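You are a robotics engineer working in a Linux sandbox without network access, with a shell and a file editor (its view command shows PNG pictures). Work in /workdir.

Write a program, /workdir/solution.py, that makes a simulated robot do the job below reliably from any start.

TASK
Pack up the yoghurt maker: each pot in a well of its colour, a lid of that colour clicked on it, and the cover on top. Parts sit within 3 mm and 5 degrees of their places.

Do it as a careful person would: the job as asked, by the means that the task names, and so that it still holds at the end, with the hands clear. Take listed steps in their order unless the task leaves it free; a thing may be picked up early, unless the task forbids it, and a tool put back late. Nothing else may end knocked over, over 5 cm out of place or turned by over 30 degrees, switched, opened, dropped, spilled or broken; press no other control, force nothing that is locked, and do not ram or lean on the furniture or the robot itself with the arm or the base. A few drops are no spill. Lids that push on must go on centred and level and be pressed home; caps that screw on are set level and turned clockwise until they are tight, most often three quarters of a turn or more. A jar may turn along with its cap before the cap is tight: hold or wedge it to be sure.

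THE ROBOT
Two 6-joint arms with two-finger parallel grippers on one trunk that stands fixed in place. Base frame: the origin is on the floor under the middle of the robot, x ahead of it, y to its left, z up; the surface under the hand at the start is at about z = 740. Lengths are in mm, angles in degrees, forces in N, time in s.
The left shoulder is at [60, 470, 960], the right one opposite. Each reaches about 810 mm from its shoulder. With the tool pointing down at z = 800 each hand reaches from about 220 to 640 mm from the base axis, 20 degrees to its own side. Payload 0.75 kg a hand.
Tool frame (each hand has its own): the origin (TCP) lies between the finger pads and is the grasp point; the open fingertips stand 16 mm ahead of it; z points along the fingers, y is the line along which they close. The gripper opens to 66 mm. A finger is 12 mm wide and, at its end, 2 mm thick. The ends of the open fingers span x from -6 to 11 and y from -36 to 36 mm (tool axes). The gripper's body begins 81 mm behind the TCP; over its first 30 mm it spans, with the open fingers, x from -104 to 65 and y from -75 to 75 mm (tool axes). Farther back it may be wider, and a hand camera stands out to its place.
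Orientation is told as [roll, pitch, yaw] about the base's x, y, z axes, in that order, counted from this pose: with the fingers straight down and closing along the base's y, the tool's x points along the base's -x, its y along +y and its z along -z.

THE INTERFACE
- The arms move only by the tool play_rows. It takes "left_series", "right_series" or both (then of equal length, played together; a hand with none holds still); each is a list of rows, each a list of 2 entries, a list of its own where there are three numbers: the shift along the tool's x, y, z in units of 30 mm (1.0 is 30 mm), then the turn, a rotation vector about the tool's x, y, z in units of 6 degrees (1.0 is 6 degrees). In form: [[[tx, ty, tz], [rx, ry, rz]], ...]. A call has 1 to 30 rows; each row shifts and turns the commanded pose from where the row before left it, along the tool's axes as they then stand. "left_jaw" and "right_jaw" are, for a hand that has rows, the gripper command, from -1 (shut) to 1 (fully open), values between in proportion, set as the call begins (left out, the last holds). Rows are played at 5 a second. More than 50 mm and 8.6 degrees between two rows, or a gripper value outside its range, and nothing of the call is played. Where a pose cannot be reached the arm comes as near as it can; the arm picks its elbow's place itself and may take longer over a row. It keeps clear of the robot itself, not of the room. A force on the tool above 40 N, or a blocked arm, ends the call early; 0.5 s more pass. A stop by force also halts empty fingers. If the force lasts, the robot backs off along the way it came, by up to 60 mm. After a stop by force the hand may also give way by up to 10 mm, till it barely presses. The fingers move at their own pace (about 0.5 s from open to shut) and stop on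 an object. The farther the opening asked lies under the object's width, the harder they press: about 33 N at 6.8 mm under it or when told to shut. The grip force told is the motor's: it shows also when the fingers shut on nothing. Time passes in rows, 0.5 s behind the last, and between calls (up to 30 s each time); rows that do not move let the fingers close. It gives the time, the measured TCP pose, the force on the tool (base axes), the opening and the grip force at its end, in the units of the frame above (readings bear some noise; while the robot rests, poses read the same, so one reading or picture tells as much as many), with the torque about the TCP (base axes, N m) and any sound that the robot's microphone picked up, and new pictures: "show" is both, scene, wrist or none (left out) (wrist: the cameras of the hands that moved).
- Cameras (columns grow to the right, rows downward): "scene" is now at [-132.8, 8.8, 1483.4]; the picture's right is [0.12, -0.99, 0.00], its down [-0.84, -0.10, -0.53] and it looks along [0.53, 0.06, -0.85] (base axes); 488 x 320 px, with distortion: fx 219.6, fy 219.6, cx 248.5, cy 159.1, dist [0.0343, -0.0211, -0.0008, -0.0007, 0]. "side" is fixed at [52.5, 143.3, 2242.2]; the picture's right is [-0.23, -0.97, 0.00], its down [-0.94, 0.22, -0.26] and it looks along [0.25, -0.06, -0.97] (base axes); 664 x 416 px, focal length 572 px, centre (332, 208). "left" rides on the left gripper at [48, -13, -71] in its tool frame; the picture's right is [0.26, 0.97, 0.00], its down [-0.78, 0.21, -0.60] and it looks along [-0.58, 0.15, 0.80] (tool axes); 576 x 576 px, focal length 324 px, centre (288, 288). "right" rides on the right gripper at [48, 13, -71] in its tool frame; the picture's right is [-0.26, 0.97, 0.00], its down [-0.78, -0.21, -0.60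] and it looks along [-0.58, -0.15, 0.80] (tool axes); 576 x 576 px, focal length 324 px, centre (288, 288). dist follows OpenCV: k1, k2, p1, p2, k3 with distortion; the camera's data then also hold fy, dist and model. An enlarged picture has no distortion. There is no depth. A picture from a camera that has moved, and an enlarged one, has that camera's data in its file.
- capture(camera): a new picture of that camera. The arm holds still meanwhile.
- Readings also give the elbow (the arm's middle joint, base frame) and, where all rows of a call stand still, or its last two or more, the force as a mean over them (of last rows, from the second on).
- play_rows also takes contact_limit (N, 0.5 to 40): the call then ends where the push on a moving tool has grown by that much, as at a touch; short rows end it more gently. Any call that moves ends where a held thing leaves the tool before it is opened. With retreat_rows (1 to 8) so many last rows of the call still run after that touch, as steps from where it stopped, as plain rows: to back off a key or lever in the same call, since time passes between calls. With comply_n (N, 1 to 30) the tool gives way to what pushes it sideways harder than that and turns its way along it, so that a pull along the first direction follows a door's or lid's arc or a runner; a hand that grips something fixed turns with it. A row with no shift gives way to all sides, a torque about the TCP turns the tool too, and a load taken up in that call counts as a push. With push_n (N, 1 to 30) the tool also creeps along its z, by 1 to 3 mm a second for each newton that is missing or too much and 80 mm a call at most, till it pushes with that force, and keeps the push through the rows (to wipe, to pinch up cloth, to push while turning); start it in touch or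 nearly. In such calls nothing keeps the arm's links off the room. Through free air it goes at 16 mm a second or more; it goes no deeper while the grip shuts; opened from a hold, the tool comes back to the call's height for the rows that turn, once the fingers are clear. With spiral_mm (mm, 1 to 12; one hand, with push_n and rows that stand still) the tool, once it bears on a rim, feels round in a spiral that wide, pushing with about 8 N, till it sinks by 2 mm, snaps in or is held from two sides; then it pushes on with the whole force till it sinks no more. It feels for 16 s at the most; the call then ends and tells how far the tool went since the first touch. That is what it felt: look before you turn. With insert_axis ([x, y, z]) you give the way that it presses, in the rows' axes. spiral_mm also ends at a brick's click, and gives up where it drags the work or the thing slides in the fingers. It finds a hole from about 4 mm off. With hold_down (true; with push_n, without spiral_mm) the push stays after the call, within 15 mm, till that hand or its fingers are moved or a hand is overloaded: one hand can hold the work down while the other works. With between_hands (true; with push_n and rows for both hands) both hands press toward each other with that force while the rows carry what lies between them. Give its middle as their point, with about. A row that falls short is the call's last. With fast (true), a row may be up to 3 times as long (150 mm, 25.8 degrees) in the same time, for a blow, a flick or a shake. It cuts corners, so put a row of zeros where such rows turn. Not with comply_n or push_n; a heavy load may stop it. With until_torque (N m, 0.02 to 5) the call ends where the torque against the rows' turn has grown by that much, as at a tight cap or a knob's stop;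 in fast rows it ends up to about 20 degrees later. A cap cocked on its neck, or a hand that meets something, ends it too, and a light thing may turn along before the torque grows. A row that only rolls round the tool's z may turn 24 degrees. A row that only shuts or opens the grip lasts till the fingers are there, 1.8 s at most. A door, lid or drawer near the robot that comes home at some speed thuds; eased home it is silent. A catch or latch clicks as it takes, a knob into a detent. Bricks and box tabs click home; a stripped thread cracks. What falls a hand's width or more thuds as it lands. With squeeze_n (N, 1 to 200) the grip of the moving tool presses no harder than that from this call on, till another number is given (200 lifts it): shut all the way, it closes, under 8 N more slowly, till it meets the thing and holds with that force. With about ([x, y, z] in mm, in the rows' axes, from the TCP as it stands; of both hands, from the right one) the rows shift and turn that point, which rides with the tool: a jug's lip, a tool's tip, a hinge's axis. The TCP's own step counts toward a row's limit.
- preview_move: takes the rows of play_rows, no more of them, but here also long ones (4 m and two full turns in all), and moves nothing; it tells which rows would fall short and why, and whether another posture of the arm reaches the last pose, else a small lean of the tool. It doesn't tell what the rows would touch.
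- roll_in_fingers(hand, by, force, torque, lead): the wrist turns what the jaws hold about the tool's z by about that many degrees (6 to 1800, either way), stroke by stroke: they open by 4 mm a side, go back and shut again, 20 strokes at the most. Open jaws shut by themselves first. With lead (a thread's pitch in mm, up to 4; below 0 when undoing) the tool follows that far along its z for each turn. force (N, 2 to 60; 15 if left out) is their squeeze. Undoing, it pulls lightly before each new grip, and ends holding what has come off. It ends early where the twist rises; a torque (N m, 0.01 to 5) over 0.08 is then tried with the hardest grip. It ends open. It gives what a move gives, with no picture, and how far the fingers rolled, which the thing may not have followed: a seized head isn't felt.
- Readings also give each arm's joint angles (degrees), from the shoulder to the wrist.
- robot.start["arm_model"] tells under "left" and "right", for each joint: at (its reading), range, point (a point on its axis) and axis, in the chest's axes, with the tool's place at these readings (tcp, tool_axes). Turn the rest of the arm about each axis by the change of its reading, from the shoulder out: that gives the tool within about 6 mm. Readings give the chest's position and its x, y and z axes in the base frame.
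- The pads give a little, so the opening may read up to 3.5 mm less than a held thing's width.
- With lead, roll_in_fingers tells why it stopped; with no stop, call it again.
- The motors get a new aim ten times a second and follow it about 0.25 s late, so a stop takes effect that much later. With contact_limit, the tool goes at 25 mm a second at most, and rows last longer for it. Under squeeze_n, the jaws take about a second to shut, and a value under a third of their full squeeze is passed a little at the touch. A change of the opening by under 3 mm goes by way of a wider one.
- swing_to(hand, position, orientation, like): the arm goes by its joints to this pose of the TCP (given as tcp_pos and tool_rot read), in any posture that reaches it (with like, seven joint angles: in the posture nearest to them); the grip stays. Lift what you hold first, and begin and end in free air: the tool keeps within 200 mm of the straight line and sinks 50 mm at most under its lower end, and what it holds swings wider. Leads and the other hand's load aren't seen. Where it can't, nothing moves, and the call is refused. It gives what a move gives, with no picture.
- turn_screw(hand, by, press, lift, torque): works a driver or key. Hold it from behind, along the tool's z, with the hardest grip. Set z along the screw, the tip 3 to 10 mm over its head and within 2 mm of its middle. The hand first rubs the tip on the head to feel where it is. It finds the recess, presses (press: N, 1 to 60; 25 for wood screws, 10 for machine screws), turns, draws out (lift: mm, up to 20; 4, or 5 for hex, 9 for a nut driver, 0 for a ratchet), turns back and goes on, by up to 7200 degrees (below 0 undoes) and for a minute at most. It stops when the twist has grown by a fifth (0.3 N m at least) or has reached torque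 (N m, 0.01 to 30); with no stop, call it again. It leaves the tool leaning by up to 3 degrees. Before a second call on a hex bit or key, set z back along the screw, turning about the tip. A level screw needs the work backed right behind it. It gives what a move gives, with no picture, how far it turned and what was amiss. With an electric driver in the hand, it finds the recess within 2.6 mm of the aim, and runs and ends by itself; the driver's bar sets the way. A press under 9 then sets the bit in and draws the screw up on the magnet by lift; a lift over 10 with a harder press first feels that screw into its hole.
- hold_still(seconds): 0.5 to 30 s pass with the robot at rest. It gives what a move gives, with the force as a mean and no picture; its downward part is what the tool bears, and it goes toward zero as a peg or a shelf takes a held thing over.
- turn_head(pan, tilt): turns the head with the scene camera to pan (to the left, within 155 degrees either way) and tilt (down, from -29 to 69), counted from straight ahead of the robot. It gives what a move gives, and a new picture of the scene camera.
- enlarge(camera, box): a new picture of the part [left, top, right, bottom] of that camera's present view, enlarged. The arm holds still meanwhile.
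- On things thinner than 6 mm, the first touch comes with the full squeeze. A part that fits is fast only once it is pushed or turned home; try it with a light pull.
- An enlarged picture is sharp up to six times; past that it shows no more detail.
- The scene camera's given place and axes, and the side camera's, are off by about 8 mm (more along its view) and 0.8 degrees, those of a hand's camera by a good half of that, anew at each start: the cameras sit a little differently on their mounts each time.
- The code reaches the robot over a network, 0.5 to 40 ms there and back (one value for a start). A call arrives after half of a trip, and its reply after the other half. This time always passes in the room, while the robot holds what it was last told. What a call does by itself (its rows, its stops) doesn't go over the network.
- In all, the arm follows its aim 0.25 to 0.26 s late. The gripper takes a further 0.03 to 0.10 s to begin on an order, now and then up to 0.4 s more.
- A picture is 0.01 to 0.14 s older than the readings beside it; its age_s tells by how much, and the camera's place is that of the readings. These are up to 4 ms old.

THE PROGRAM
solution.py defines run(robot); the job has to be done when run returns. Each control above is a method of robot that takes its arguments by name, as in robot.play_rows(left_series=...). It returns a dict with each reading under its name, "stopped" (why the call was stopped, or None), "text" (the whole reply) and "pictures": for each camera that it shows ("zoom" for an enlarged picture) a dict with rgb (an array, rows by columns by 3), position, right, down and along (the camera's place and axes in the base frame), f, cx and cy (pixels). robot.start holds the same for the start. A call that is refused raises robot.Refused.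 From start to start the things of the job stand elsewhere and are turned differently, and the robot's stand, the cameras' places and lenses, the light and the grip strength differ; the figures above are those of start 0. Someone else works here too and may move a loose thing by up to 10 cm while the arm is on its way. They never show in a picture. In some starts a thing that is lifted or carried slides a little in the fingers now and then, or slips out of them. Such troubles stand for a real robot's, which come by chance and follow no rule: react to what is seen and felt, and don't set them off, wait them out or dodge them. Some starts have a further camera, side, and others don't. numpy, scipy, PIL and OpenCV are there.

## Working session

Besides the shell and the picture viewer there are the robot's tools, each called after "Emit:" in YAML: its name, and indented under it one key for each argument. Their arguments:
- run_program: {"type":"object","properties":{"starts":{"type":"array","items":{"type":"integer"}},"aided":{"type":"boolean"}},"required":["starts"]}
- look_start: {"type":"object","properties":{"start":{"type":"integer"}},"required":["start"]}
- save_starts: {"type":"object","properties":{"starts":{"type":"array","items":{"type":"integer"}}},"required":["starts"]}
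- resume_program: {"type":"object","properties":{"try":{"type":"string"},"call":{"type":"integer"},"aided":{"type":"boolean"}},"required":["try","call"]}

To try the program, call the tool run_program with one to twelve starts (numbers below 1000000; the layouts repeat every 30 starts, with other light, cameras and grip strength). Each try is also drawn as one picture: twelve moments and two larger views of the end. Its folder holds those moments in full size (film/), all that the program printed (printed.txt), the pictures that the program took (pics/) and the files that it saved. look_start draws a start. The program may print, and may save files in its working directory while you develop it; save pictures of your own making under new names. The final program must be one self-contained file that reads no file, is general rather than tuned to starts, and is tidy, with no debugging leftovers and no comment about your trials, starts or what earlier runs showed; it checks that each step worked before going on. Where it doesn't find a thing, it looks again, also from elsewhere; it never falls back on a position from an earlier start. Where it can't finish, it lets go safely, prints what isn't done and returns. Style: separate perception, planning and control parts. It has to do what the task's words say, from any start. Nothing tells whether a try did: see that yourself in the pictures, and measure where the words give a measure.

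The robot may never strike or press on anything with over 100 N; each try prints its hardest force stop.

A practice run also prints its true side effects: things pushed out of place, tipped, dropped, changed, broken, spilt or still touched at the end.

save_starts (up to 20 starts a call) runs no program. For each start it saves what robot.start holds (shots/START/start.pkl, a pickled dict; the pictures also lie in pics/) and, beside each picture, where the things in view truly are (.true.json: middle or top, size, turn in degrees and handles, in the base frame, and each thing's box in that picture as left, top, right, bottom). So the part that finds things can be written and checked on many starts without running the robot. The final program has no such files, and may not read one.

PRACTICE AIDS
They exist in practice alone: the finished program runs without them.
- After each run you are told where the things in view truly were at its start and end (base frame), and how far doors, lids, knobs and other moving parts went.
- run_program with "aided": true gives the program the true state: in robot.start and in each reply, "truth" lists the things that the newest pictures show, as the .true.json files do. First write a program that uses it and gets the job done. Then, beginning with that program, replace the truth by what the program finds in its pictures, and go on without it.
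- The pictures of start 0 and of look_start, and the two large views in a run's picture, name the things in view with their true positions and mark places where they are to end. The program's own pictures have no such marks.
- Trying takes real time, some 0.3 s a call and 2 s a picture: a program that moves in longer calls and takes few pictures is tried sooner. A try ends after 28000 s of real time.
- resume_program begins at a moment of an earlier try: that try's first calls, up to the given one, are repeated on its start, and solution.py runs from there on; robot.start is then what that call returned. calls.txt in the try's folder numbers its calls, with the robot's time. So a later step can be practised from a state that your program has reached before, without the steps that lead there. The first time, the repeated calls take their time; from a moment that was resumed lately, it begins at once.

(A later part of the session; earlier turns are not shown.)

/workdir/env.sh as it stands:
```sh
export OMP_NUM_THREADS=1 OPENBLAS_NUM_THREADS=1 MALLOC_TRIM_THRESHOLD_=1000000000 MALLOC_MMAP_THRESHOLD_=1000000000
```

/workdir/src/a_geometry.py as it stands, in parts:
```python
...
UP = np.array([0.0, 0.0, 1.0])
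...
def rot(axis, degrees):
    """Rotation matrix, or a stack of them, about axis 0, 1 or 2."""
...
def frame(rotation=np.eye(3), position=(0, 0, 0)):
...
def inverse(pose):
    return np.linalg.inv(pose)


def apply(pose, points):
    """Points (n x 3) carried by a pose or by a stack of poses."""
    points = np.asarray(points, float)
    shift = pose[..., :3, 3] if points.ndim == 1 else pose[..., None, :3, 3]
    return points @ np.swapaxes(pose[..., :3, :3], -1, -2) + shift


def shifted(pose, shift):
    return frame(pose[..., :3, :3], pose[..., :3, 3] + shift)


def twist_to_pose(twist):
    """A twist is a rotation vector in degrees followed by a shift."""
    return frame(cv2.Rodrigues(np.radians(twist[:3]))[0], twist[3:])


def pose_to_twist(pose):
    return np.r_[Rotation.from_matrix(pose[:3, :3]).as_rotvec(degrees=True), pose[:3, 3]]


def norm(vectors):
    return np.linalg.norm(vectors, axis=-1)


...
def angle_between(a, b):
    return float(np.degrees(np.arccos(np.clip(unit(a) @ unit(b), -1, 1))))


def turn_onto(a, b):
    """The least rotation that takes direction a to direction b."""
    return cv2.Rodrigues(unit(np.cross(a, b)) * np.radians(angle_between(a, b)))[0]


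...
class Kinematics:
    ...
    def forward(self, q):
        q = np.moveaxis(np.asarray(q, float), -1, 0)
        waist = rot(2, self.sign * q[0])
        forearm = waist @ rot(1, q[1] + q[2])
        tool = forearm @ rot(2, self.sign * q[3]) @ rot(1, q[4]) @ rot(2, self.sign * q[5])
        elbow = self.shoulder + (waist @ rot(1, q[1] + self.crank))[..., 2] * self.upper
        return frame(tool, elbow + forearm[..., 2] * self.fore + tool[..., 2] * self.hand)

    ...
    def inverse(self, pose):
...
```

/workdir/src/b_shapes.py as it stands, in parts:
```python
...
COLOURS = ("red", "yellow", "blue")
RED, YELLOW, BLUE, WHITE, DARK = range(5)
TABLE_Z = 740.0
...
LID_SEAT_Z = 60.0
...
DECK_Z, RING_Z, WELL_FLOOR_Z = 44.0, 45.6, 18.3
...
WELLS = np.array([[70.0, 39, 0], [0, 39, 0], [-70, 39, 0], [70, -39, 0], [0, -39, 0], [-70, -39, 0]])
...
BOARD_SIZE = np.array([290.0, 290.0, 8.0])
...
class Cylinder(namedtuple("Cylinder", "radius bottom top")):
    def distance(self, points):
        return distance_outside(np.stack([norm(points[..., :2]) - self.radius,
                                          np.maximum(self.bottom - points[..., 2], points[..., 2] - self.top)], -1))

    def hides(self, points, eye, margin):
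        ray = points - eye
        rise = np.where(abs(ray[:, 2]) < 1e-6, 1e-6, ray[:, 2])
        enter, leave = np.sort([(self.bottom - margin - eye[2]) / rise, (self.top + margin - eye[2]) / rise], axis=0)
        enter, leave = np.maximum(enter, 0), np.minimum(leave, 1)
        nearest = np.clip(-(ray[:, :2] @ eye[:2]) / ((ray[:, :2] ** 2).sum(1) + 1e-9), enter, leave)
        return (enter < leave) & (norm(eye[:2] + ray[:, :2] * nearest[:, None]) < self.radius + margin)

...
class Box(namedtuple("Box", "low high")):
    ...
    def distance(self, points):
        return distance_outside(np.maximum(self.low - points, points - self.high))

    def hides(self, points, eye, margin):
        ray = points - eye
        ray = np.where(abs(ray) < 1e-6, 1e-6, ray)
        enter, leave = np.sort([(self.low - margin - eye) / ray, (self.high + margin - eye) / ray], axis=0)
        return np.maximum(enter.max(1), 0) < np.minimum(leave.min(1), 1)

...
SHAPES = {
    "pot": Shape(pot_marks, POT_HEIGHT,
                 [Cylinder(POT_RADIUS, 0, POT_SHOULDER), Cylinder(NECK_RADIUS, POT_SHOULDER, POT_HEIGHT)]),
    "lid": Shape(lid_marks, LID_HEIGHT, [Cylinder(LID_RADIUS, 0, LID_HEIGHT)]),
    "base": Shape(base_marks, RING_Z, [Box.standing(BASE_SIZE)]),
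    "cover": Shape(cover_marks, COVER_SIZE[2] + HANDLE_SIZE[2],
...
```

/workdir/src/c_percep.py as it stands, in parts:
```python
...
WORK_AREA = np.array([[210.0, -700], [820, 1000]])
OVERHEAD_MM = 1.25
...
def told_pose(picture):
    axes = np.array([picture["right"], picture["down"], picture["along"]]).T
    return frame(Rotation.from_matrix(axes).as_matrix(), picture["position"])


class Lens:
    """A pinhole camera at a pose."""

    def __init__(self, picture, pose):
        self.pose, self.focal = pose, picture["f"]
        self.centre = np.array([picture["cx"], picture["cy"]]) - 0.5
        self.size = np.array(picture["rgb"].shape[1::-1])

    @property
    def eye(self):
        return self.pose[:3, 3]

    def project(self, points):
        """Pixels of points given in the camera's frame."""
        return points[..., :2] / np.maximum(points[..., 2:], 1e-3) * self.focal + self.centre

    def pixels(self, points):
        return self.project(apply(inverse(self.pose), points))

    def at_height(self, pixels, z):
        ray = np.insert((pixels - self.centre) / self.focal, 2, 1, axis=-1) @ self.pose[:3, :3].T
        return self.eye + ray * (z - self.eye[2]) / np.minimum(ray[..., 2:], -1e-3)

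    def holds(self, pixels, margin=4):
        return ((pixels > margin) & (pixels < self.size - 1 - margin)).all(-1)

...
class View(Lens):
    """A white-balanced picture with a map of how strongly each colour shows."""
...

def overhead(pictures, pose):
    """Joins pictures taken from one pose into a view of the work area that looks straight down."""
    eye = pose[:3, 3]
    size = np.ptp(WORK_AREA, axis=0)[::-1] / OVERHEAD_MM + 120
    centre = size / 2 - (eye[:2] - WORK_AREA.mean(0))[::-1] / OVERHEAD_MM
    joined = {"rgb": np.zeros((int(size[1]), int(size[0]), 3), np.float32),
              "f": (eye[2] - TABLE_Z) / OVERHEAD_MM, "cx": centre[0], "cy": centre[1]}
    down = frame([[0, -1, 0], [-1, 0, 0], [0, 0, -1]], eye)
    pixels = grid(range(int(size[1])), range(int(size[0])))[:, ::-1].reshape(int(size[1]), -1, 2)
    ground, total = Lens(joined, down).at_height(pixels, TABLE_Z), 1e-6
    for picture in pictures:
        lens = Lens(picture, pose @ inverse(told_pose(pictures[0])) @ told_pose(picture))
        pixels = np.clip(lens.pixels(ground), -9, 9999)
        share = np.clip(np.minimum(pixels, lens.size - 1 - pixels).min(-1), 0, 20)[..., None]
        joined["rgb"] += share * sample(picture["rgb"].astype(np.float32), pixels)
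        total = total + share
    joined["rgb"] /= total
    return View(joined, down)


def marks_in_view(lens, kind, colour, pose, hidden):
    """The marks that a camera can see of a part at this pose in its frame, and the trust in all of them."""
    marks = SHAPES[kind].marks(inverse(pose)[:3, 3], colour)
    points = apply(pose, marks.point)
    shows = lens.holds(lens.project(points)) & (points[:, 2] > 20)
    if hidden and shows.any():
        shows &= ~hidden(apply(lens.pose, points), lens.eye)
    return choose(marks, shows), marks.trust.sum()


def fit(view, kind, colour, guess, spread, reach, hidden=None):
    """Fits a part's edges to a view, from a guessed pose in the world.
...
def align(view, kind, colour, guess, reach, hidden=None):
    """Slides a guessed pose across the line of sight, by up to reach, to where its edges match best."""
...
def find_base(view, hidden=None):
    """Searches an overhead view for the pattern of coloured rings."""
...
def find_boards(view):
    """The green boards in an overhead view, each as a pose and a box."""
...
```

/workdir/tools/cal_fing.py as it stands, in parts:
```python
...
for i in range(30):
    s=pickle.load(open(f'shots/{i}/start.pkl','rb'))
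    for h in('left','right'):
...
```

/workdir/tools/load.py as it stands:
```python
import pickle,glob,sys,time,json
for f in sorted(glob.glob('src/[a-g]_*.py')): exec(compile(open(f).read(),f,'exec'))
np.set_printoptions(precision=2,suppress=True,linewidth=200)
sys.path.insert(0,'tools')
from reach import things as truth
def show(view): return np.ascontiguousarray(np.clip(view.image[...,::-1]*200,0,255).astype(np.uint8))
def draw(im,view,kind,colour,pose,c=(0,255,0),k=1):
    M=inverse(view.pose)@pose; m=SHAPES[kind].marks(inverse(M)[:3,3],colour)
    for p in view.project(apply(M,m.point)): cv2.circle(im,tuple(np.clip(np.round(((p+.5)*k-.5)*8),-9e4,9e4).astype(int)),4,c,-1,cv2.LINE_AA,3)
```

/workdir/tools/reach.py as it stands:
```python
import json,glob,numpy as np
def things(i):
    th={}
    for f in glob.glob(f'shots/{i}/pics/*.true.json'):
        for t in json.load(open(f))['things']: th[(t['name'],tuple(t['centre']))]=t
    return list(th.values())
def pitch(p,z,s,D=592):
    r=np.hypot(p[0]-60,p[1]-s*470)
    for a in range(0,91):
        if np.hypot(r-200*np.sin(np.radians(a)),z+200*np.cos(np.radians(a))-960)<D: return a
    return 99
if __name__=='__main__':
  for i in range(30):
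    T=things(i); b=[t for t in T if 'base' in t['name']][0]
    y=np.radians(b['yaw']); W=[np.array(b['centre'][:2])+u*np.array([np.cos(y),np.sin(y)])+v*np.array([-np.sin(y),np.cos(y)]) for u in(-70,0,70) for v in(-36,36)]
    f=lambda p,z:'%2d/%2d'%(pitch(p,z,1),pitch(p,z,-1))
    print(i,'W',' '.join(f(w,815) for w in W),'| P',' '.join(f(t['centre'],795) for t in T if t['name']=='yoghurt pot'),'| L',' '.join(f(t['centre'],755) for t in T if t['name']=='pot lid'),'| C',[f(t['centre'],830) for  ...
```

View /workdir/views/ov.png

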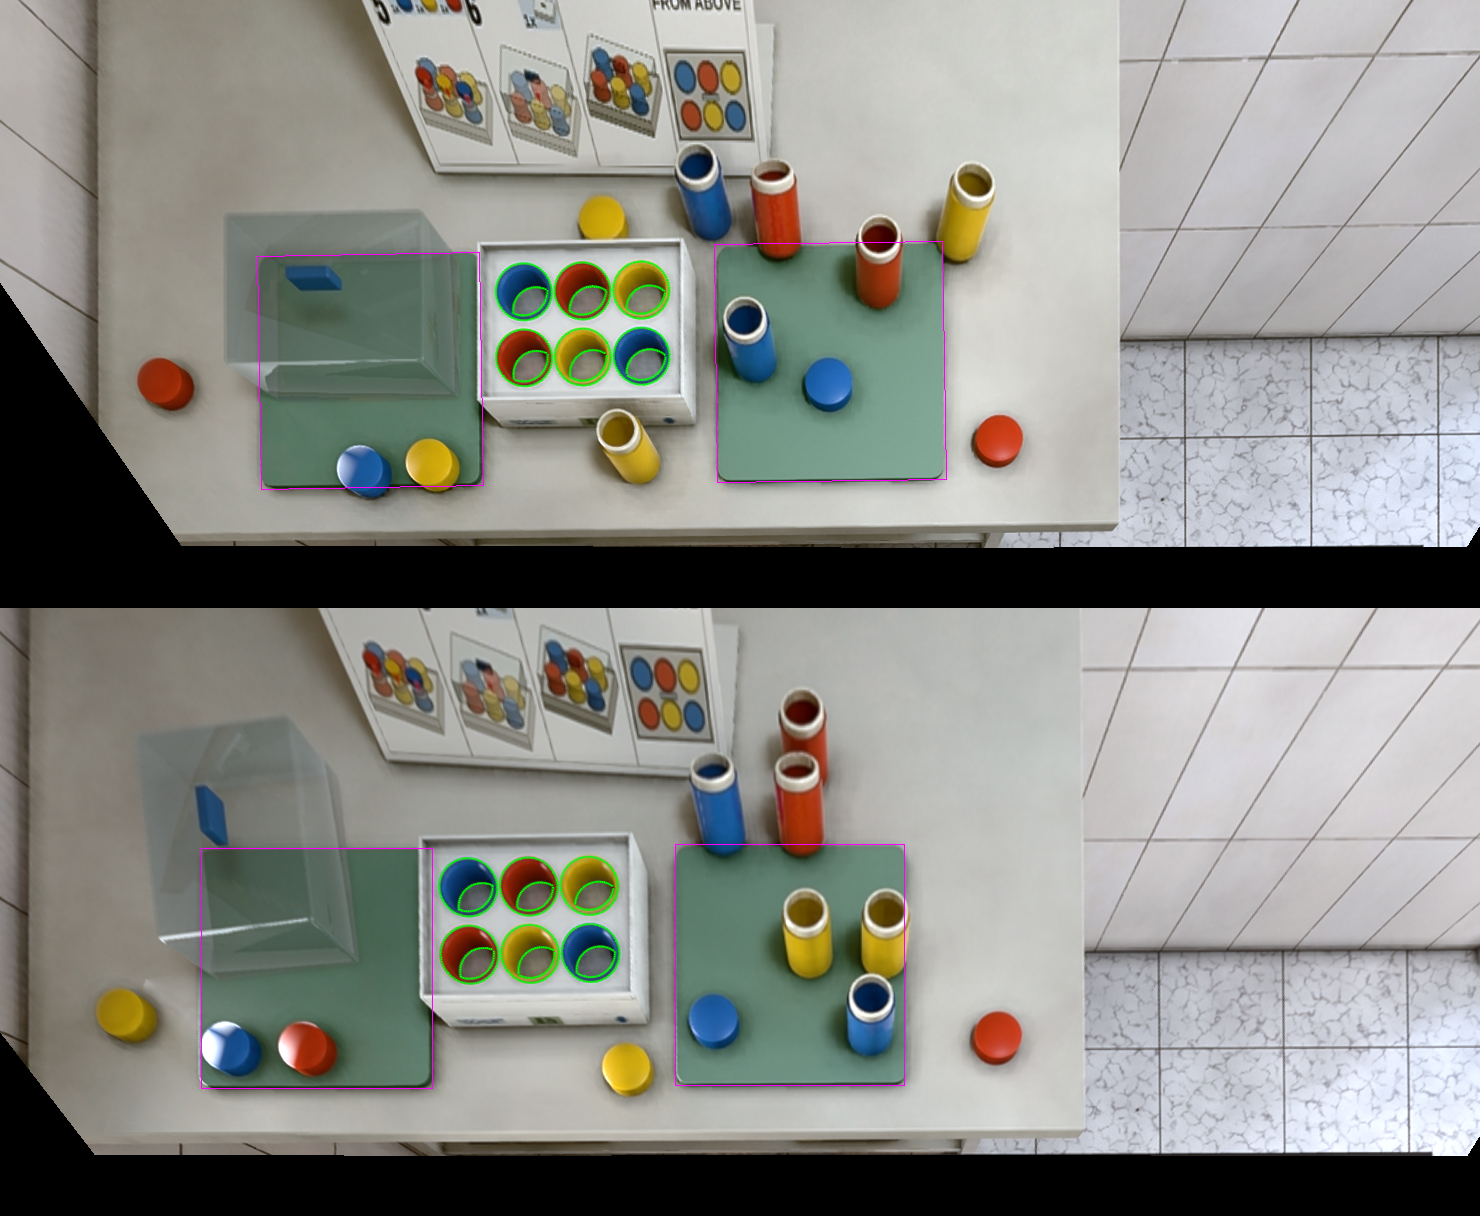

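```bash
cd /workdir; . ./env.sh; python - <<'E'
s=open('src/c_percep.py').read()
a=s.index('def overhead('); b=s.index('def marks_in_view')
s=s[:a]+'''def overhead(pictures, pose):
    """Joins pictures taken from one pose into a view of the work area that looks straight down."""
    eye = pose[:3, 3]
    width, height = (np.ptp(WORK_AREA, axis=0)[::-1] / OVERHEAD_MM + 120).astype(int)
    centre = np.array([width, height]) / 2 - (eye[:2] - WORK_AREA.mean(0))[::-1] / OVERHEAD_MM
    total = np.full((height, width, 4), 1e-6, np.float32)
    joined = {"rgb": total, "f": (eye[2] - TABLE_Z) / OVERHEAD_MM, "cx": centre[0], "cy": centre[1]}
    down = Lens(joined, frame([[0, -1, 0], [-1, 0, 0], [0, 0, -1]], eye))
    for picture in pictures:
        lens = Lens(picture, pose @ inverse(told_pose(pictures[0])) @ told_pose(picture))
        across, along = (np.clip(np.minimum(np.arange(n), np.arange(n)[::-1]), 0, 20) for n in lens.size)
        weighted = np.float32(np.insert(picture["rgb"], 3, 1, axis=2) * np.minimum.outer(along, across)[..., None])
        total += cv2.warpPerspective(weighted, down.matrix @ inverse(lens.matrix), (width, height))
    return View({**joined, "rgb": total[..., :3] / (total[..., 3:] + 1e-3)}, down.pose)


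'''+s[b:]
s=s.replace('''    def project(self, points):''','''    @property
    def matrix(self):
        """Takes directions in the world to homogeneous pixels."""
        return np.c_[np.eye(3, 2) * self.focal, np.r_[self.centre, 1]] @ self.pose[:3, :3].T

    def project(self, points):''')
open('src/c_percep.py','w').write(s)
E
cat > src/c_world.py <<'E'
# ======================================================================================
# Perception: the map of the table
# ======================================================================================

STOCK = {("cover", BLUE): 1, **{(kind, colour): 2 for kind in ("pot", "lid") for colour in (RED, YELLOW, BLUE)}}
SEAT_Z = {"pot": WELL_FLOOR_Z, "lid": WELL_FLOOR_Z + LID_SEAT_Z, "cover": DECK_Z}


@dataclass(eq=False)
class Thing:
    kind: str
    colour: int
    pose: np.ndarray
    doubt: float  # how far off the pose may be, in mm
    lost: bool = False
    pressed: bool = False

    def __str__(self):
        return f"{COLOURS[self.colour]} {self.kind}" if self.kind in ("pot", "lid") else self.kind

    @property
    def solids(self):
        return [(self.pose, solid) for solid in SHAPES[self.kind].solids]

    @property
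    def corners(self):
        return np.vstack([apply(pose, solid.corners()) for pose, solid in self.solids])


def top_of(kind, pose):
    return apply(pose, SHAPES[kind].height * UP)


def tilt_of(pose):
    return angle_between(pose[:3, 2], UP)


def levelled(kind, pose):
    """The pose set upright about the part's top."""
    rotation = turn_onto(pose[:3, 2], UP) @ pose[:3, :3]
    return frame(rotation, top_of(kind, pose) - SHAPES[kind].height * UP)


def hider(solids):
    """Makes a test of which points these solids, each with its pose, hide from an eye."""
    solids = [(inverse(pose), solid) for pose, solid in solids]

    def hidden(points, eye):
        result = np.zeros(len(points), bool)
        for to_local, solid in solids:
            result |= solid.hides(apply(to_local, points), apply(to_local, eye), 2.5)
        return result

    return hidden


def distance_to(solids, points):
    """The distance of each point from the nearest of these solids."""
    nearest = np.full(points.shape[:-1], 1e3)
    for pose, solid in solids:
        nearest = np.minimum(nearest, solid.distance(apply(inverse(pose), points)))
    return nearest


class World:
    """Where the things are, kept up to date from every view."""

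    def __init__(self):
        self.base, self.things, self.boards, self.refuted = None, [], [], []
        self.table = None

    def solids(self, without=()):
        return [solid for thing in [self.base, *self.things] if thing not in without for solid in thing.solids]

    def ground(self, points):
        """Height of the table or board under each point."""
        on_board = distance_to(self.boards, points * [1, 1, 0] + (TABLE_Z + 1) * UP) < 0
        return TABLE_Z + BOARD_SIZE[2] * on_board

    def seat(self, kind, well=None):
        return self.base.pose @ frame(position=SEAT_Z[kind] * UP + (0 if well is None else WELLS[well]))

    def seated(self, kind, well=None):
        """The thing that sits in this place, if any."""
        seat = self.seat(kind, well)
        for thing in self.things:
            if thing.kind == kind and norm(thing.pose[:3, 3] - seat[:3, 3]) < 5 and tilt_of(thing.pose) < 5:
                return thing
        return None

    def missing(self, kind, colour):
        known = sum((thing.kind, thing.colour) == (kind, colour) and not thing.lost for thing in self.things)
        return STOCK.get((kind, colour), 0) - known

    @property
    def complete(self):
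        return not self.base.lost and not any(self.missing(*sort) for sort in STOCK)

    def mark_out_table(self):
        """The table is known to reach as far as the things that stand on it."""
        feet = [apply(pose, solid.corners()) for pose, solid in self.solids() + self.boards]
        self.table = cv2.convexHull(np.float32(np.vstack(feet)[:, :2]))

    def move_base(self, pose, doubt):
        """What is packed moves with the base."""
        for thing in self.things:
            if distance_to(self.base.solids, thing.pose[:3, 3] * [1, 1, 0] + self.base.pose[2, 3] * UP) < 1:
                thing.pose = pose @ inverse(self.base.pose) @ thing.pose
        self.base.pose, self.base.doubt, self.base.lost = pose, doubt, False

    def sight(self, view, thing, reach, hand=()):
        """Looks for a thing within reach of where it is thought to be."""
        kind, guess = thing.kind, thing.pose
        hidden = hider([*self.solids(without=[thing] + [self.base] * (kind == "cover")), *hand])
        if reach > 3:
            top = top_of(kind, align(view, kind, thing.colour, guess, reach, hidden))
            level = top_of(kind, guess)
            guess = shifted(guess, view.at_height(view.pixels(top), level[2]) - level)
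        lean, turn = {"base": (0.2, 3), "cover": (2, 8)}.get(kind, (8, 1))
        sighting = fit(view, kind, thing.colour, guess, [lean, lean, turn, 10, 10, 5], 4, hidden)
        if sighting.support > 0.4 and kind in ("pot", "lid") and tilt_of(sighting.pose) < 3:
            return fit(view, kind, thing.colour, levelled(kind, sighting.pose), [0.1, 0.1, 1, 5, 5, 3], 1, hidden)
        return sighting

    def update(self, view, doubt_per_mm, hand=(), held=None):
        """Takes in a view; gives the things that it confirmed."""
        confirmed = []
        for thing in [self.base, *self.things]:
            top = top_of(thing.kind, thing.pose)
            if thing is held or not view.holds(view.pixels(top), -150 if thing is self.base else 0):
                continue
            doubt = doubt_per_mm * norm(top - view.eye)
            sighting = self.sight(view, thing, 2 * (doubt + thing.doubt) + 3, hand)
            if sighting.shown > (0.1 if thing is self.base else 0.4) and sighting.support > 0.6:
                confirmed.append(thing)
                doubt /= sighting.shown ** 0.5
                moved = norm(top_of(thing.kind, sighting.pose) - top) > 2 * (doubt + thing.doubt) + 2
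                if thing.lost or moved or doubt < 1.5 * thing.doubt:
                    self._set(thing, sighting.pose, doubt)
            elif sighting.shown > (0.2 if thing is self.base else 0.7) and sighting.support < 0.35:
                thing.lost = True
        if not self.complete:
            confirmed += self.discover(view, doubt_per_mm, hand)
        return confirmed

    def _set(self, thing, pose, doubt):
        if thing is self.base:
            self.move_base(pose, doubt)
        thing.pose, thing.doubt, thing.lost = pose, doubt, False

    def discover(self, view, doubt_per_mm, hand=()):
        """Explains strange patches of colour by the things that are missing."""
        added = []
        for _ in range(3):
            count, candidates = len(added), []
            for guess in self._guesses(view):
                sighting = self.sight(view, guess, 40, hand)
                guess.pose, guess.doubt = sighting.pose, doubt_per_mm * norm(sighting.pose[:3, 3] - view.eye)
                if sighting.support > 0.5:
                    candidates.append((sighting.support * sighting.shown ** 0.3, guess))
            for _, thing in sorted(candidates, key=lambda candidate: -candidate[0]):
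                if self.missing(thing.kind, thing.colour) and self._credible(view, thing, hand):
                    added.append(self._add(thing))
            if len(added) == count or self.complete:
                break
        return added

    def _guesses(self, view):
        unexplained = np.ones(view.size[::-1], np.uint8)
        for thing in [self.base, *self.things]:
            for pose, solid in thing.solids[thing.kind == "cover":] * (not thing.lost):
                outline = cv2.convexHull(np.int32(np.clip(view.pixels(apply(pose, solid.corners())), -9999, 9999)))
                cv2.fillConvexPoly(unexplained, outline, 0)
        unexplained = cv2.erode(unexplained, np.ones((7, 7)))
        for colour in (RED, YELLOW, BLUE):
            _, _, sizes, middles = cv2.connectedComponentsWithStats((view.maps[colour] > 0.5) * unexplained)
            for area, middle in zip(sizes[1:, cv2.CC_STAT_AREA], middles[1:]):
                for kind, z in (("pot", 35), ("lid", 10), ("cover", 75)):
                    foot = view.at_height(middle, TABLE_Z + 4 + z) - z * UP
                    depth = apply(inverse(view.pose), foot + z * UP)[2]
                    within = (WORK_AREA[0] < foot[:2]).all() and (foot[:2] < WORK_AREA[1]).all()
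                    size = area * (depth / view.focal) ** 2
                    if self.missing(kind, colour) and within and 400 < size < (3000 if kind == "cover" else 30000):
                        for yaw in range(0, 180, 20 if kind == "cover" else 180):
                            yield Thing(kind, colour, frame(rot(2, yaw), foot), 0)

    def _credible(self, view, thing, hand):
        sighting = self.sight(view, thing, 0, hand)
        thing.pose = sighting.pose
        others = self.solids(without=[other for other in [self.base, *self.things] if other.lost])
        refuted = any(kind == thing.kind and norm(place - thing.pose[:3, 3]) < 20 and doubt < thing.doubt / 2
                      for kind, place, doubt in self.refuted)
        return (sighting.shown > 0.4 and sighting.support > (0.75 if thing.kind == "cover" else 0.6) and not refuted
                and distance_to(others, thing.corners).min() > -15)

    def _add(self, found):
        lost = [thing for thing in self.things if thing.lost and (thing.kind, thing.colour) == (found.kind, found.colour)]
        if not lost:
            self.things.append(found)
            return found
        thing = min(lost, key=lambda other: norm(other.pose[:3, 3] - found.pose[:3, 3]))
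        self._set(thing, found.pose, found.doubt)
        return thing


# ======================================================================================
# Perception: calibration of the joints' offsets and the cameras' mounts
# ======================================================================================

JOINT_SPREAD = np.array([0.7, 0.7, 0.7, 1.5, 1.5, 3.0])
HAND_MOUNT_SPREAD = np.array([0.4, 0.4, 0.4, 4, 4, 6])
SCENE_MOUNT_SPREAD = np.array([0.7, 0.7, 0.7, 7, 7, 12])
MODEL_NOISE = np.array([0.05, 0.05, 0.05, 0.2, 0.2, 0.2])


class Fix:
    """A sighting kept in the camera's own frame, so that it can be held against any calibration."""

    def __init__(self, view, sighting):
        self.pose = inverse(view.pose) @ sighting.pose
        spread = inverse(sighting.weight + 1e-6 * np.eye(6)) + np.diag(MODEL_NOISE ** 2)
        self.whiten = np.linalg.cholesky(inverse(spread)).T

    def misfit(self, camera, pose):
        return self.whiten @ pose_to_twist(inverse(camera @ self.pose) @ pose)


def solve(misfits, spread):
    """The most likely unknowns, given their spread about zero and the misfits that they leave."""
    return spread * least_squares(lambda x: np.r_[misfits(x * spread), x], np.zeros(len(spread)),
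                                  loss="soft_l1", f_scale=3.0, diff_step=None).x


def calibrate_arm(kinematics, mount, fingers, shots, base, base_spread):
    """Joint offsets, camera mount and base pose from (joint readings, fix of the base) pairs."""

    def misfits(x):
        true_mount, true_base = mount @ twist_to_pose(x[6:12]), base @ twist_to_pose(x[12:])
        return np.concatenate([fingers.misfit(true_mount, np.eye(4))] + [
            fix.misfit(kinematics.forward(reading + x[:6]) @ true_mount, true_base) for reading, fix in shots])

    x = solve(misfits, np.r_[JOINT_SPREAD, HAND_MOUNT_SPREAD, base_spread])
    return x[:6], mount @ twist_to_pose(x[6:12]), base @ twist_to_pose(x[12:]), np.sqrt(np.mean(misfits(x) ** 2))


def calibrate_scene(camera, fix, base):
    """The correction of the scene camera's pose that puts its fix on the base's known pose."""
    return twist_to_pose(solve(lambda x: fix.misfit(camera @ twist_to_pose(x), base), SCENE_MOUNT_SPREAD))


E
cat > tools/t1.py <<'E'
exec(open('tools/load.py').read())
NAME={'pot':'yoghurt pot','lid':'pot lid','cover':'clear cover'}
ims=[]
for i in(1,10):
    pics=pickle.load(open(f'runs/007_start{i}/survey.pkl','rb'))[1:]; t=time.time(); T=truth(i)
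    v=overhead(pics,told_pose(pics[0])); t1=time.time(); s=find_base(v); b=[x for x in T if 'base' in x['name']][0]
    B=frame(rot(2,b['yaw']),[*b['centre'][:2],740]); C=calibrate_scene(told_pose(pics[0]),Fix(Lens(pics[0],told_pose(pics[0])),s),B); print(pose_to_twist(C))
    v=overhead(pics,told_pose(pics[0])@C); w=World(); w.base=Thing('base',None,B,1); w.boards=find_boards(v); t2=time.time(); w.update(v,.004); print(t1-t,time.time()-t2)
    im=show(v)
    for th in w.things:
        c=apply(th.pose,{'pot':34.5,'lid':8,'cover':42}[th.kind]*UP); n=min((x for x in T if x['name']==NAME[th.kind]),key=lambda x:norm(x['centre']-c)); s=w.sight(v,th,0)
        print(th,c-n['centre'],round(tilt_of(th.pose)),n['tilt'],np.array(s[2:])); draw(im,v,th.kind,th.colour,th.pose)
    ims.append(im[50:,:1100])
cv2.imwrite('views/ov.png',np.vstack(ims))
E
python tools/t1.py
```

```text
[-0.11 -0.26  0.65  2.75 -9.9   4.88]
7.519674062728882 3.901695728302002
red lid [ 4.04  4.12 -9.24] 0 0 [1. 1.]
cover [-10.82 -10.21   7.57] 2 0 [1. 1.]
blue lid [-0.35 -0.74 -1.16] 0 0 [1.   0.99]
red pot [  9.88  -1.31 -10.53] 0 0 [1.   0.87]
yellow pot [  5.76   4.95 -11.07] 0 0 [1.   0.88]
red lid [-0.67 -1.81 -0.7 ] 0 0 [1.   0.86]
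blue pot [  8.65   2.01 -11.56] 0 0 [1.   0.84]
yellow pot [  9.97  -4.1  -10.18] 10 10 [1.   0.82]
yellow lid [-1.8  -1.59  0.14] 0 0 [0.99 0.81]
blue pot [ 9.73  1.57 -9.9 ] 0 0 [1.  0.8]
yellow lid [ 0.84 -0.3  -3.68] 0 0 [0.62 0.88]
red pot [ 1.32 -0.29 -2.44] 20 19 [1.   0.69]
blue lid [-1.11 -1.81 -0.47] 0 0 [0.99 0.6 ]
[-0.15  0.35 -0.2  -7.48 -6.4  10.27]
0.49527740478515625 3.9149065017700195
cover [-12.52 -10.34   6.97] 2 0 [1. 1.]
yellow lid [-9.17 -4.7   1.43] 0 0 [1.   0.99]
yellow lid [-4.48 -3.59  4.37] 0 0 [1.   0.99]
blue lid [-5.97 -4.46  7.83] 0 0 [1.   0.96]
red lid [ 0.28 -6.44  2.94] 0 0 [1.  0.9]
yellow pot [ 8.82 -2.46 -8.2 ] 0 0 [1.   0.87]
yellow pot [10.02 -4.71 -8.41] 0 0 [1.   0.85]
red pot [12.09 -2.01 -7.86] 0 0 [0.99 0.84]
blue pot [ 5.   -4.47 -4.21] 0 0 [1.  0.8]
blue pot [ 7.52 -0.89 -6.27] 15 14 [1.   0.71]
red pot [ 7.76 -2.23 -7.46] 17 15 [1.   0.71]
```

```bash
cd /workdir; . ./env.sh; cat > tools/t2.py <<'E'
exec(open('tools/load.py').read())
KIND={'yoghurt pot':'pot','pot lid':'lid','clear cover':'cover'}
R=[]
for i in range(30):
    s=pickle.load(open(f'shots/{i}/start.pkl','rb')); T=truth(i); b=[x for x in T if 'base' in x['name']][0]
    w=World(); w.base=Thing('base',None,frame(rot(2,b['yaw']),[*b['centre'][:2],740]),1)
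    for t in T:
        if t['name'] in KIND: k=KIND[t['name']]; w.things.append(Thing(k,BLUE,frame(rot(2,t['yaw']),np.array(t['centre'])-t['size'][2]/2*UP),1))
    for h in('left','right'):
        v=View(s['pictures'][h],told_pose(s['pictures'][h]))
        for th in w.things:
            p=v.pixels(top_of(th.kind,th.pose))
            if not v.holds(p,50) or norm(th.pose[:3,3]-v.eye)>520: continue
            best=None
            for c in(range(3) if th.kind!='cover' else[BLUE]):
                th.colour=c; g=w.sight(v,th,32)
                if best is None or g.support*g.shown>best[0].support*best[0].shown: best=(g,c)
            g,c=best
            if g.shown<.5: continue
            q=v.pixels(apply(g.pose,SHAPES[th.kind].height*(1 if th.kind=='cover' else .5)*UP)); k=2; A=np.array([[k,0,90-k*q[0]+.5],[0,k,90-k*q[1]+.5]])
            im=cv2.resize(show(v),None,fx=2,fy=2,interpolation=cv2.INTER_CUBIC); draw(im,v,th.kind,c,g.pose,k=2); im=cv2.getRectSubPix(im,(180,180),tuple(np.clip(q*2,0,1151))); cv2.putText(im,f'{i}{h[0]} {g.support:.2f} {g.shown:.2f} {tilt_of(g.pose):.0f}',(2,12),0,.45,(255,0,255),1)
            R.append((g.support,th.kind,im))
R.sort(key=lambda r:r[0])
for k in('pot','lid','cover'): print(k,np.percentile([r[0] for r in R if r[1]==k],[0,5,10,25,50,75]),sum(r[1]==k for r in R))
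ims=[r[2] for r in R if r[1]=='lid'][:16]+[r[2] for r in R if r[1]=='pot'][:16]+[r[2] for r in R if r[1]=='cover'][:8]; ims+=[ims[0]*0]*(40-len(ims))
cv2.imwrite('views/ov.png',np.vstack([np.hstack(ims[k:k+8]) for k in range(0,40,8)]))
E
python tools/t2.py
```

```text
pot [0.17 0.57 0.75 0.8  0.84 0.89] 112
lid [0.   0.74 0.77 0.89 0.94 0.98] 105
cover [1. 1. 1. 1. 1. 1.] 2
```

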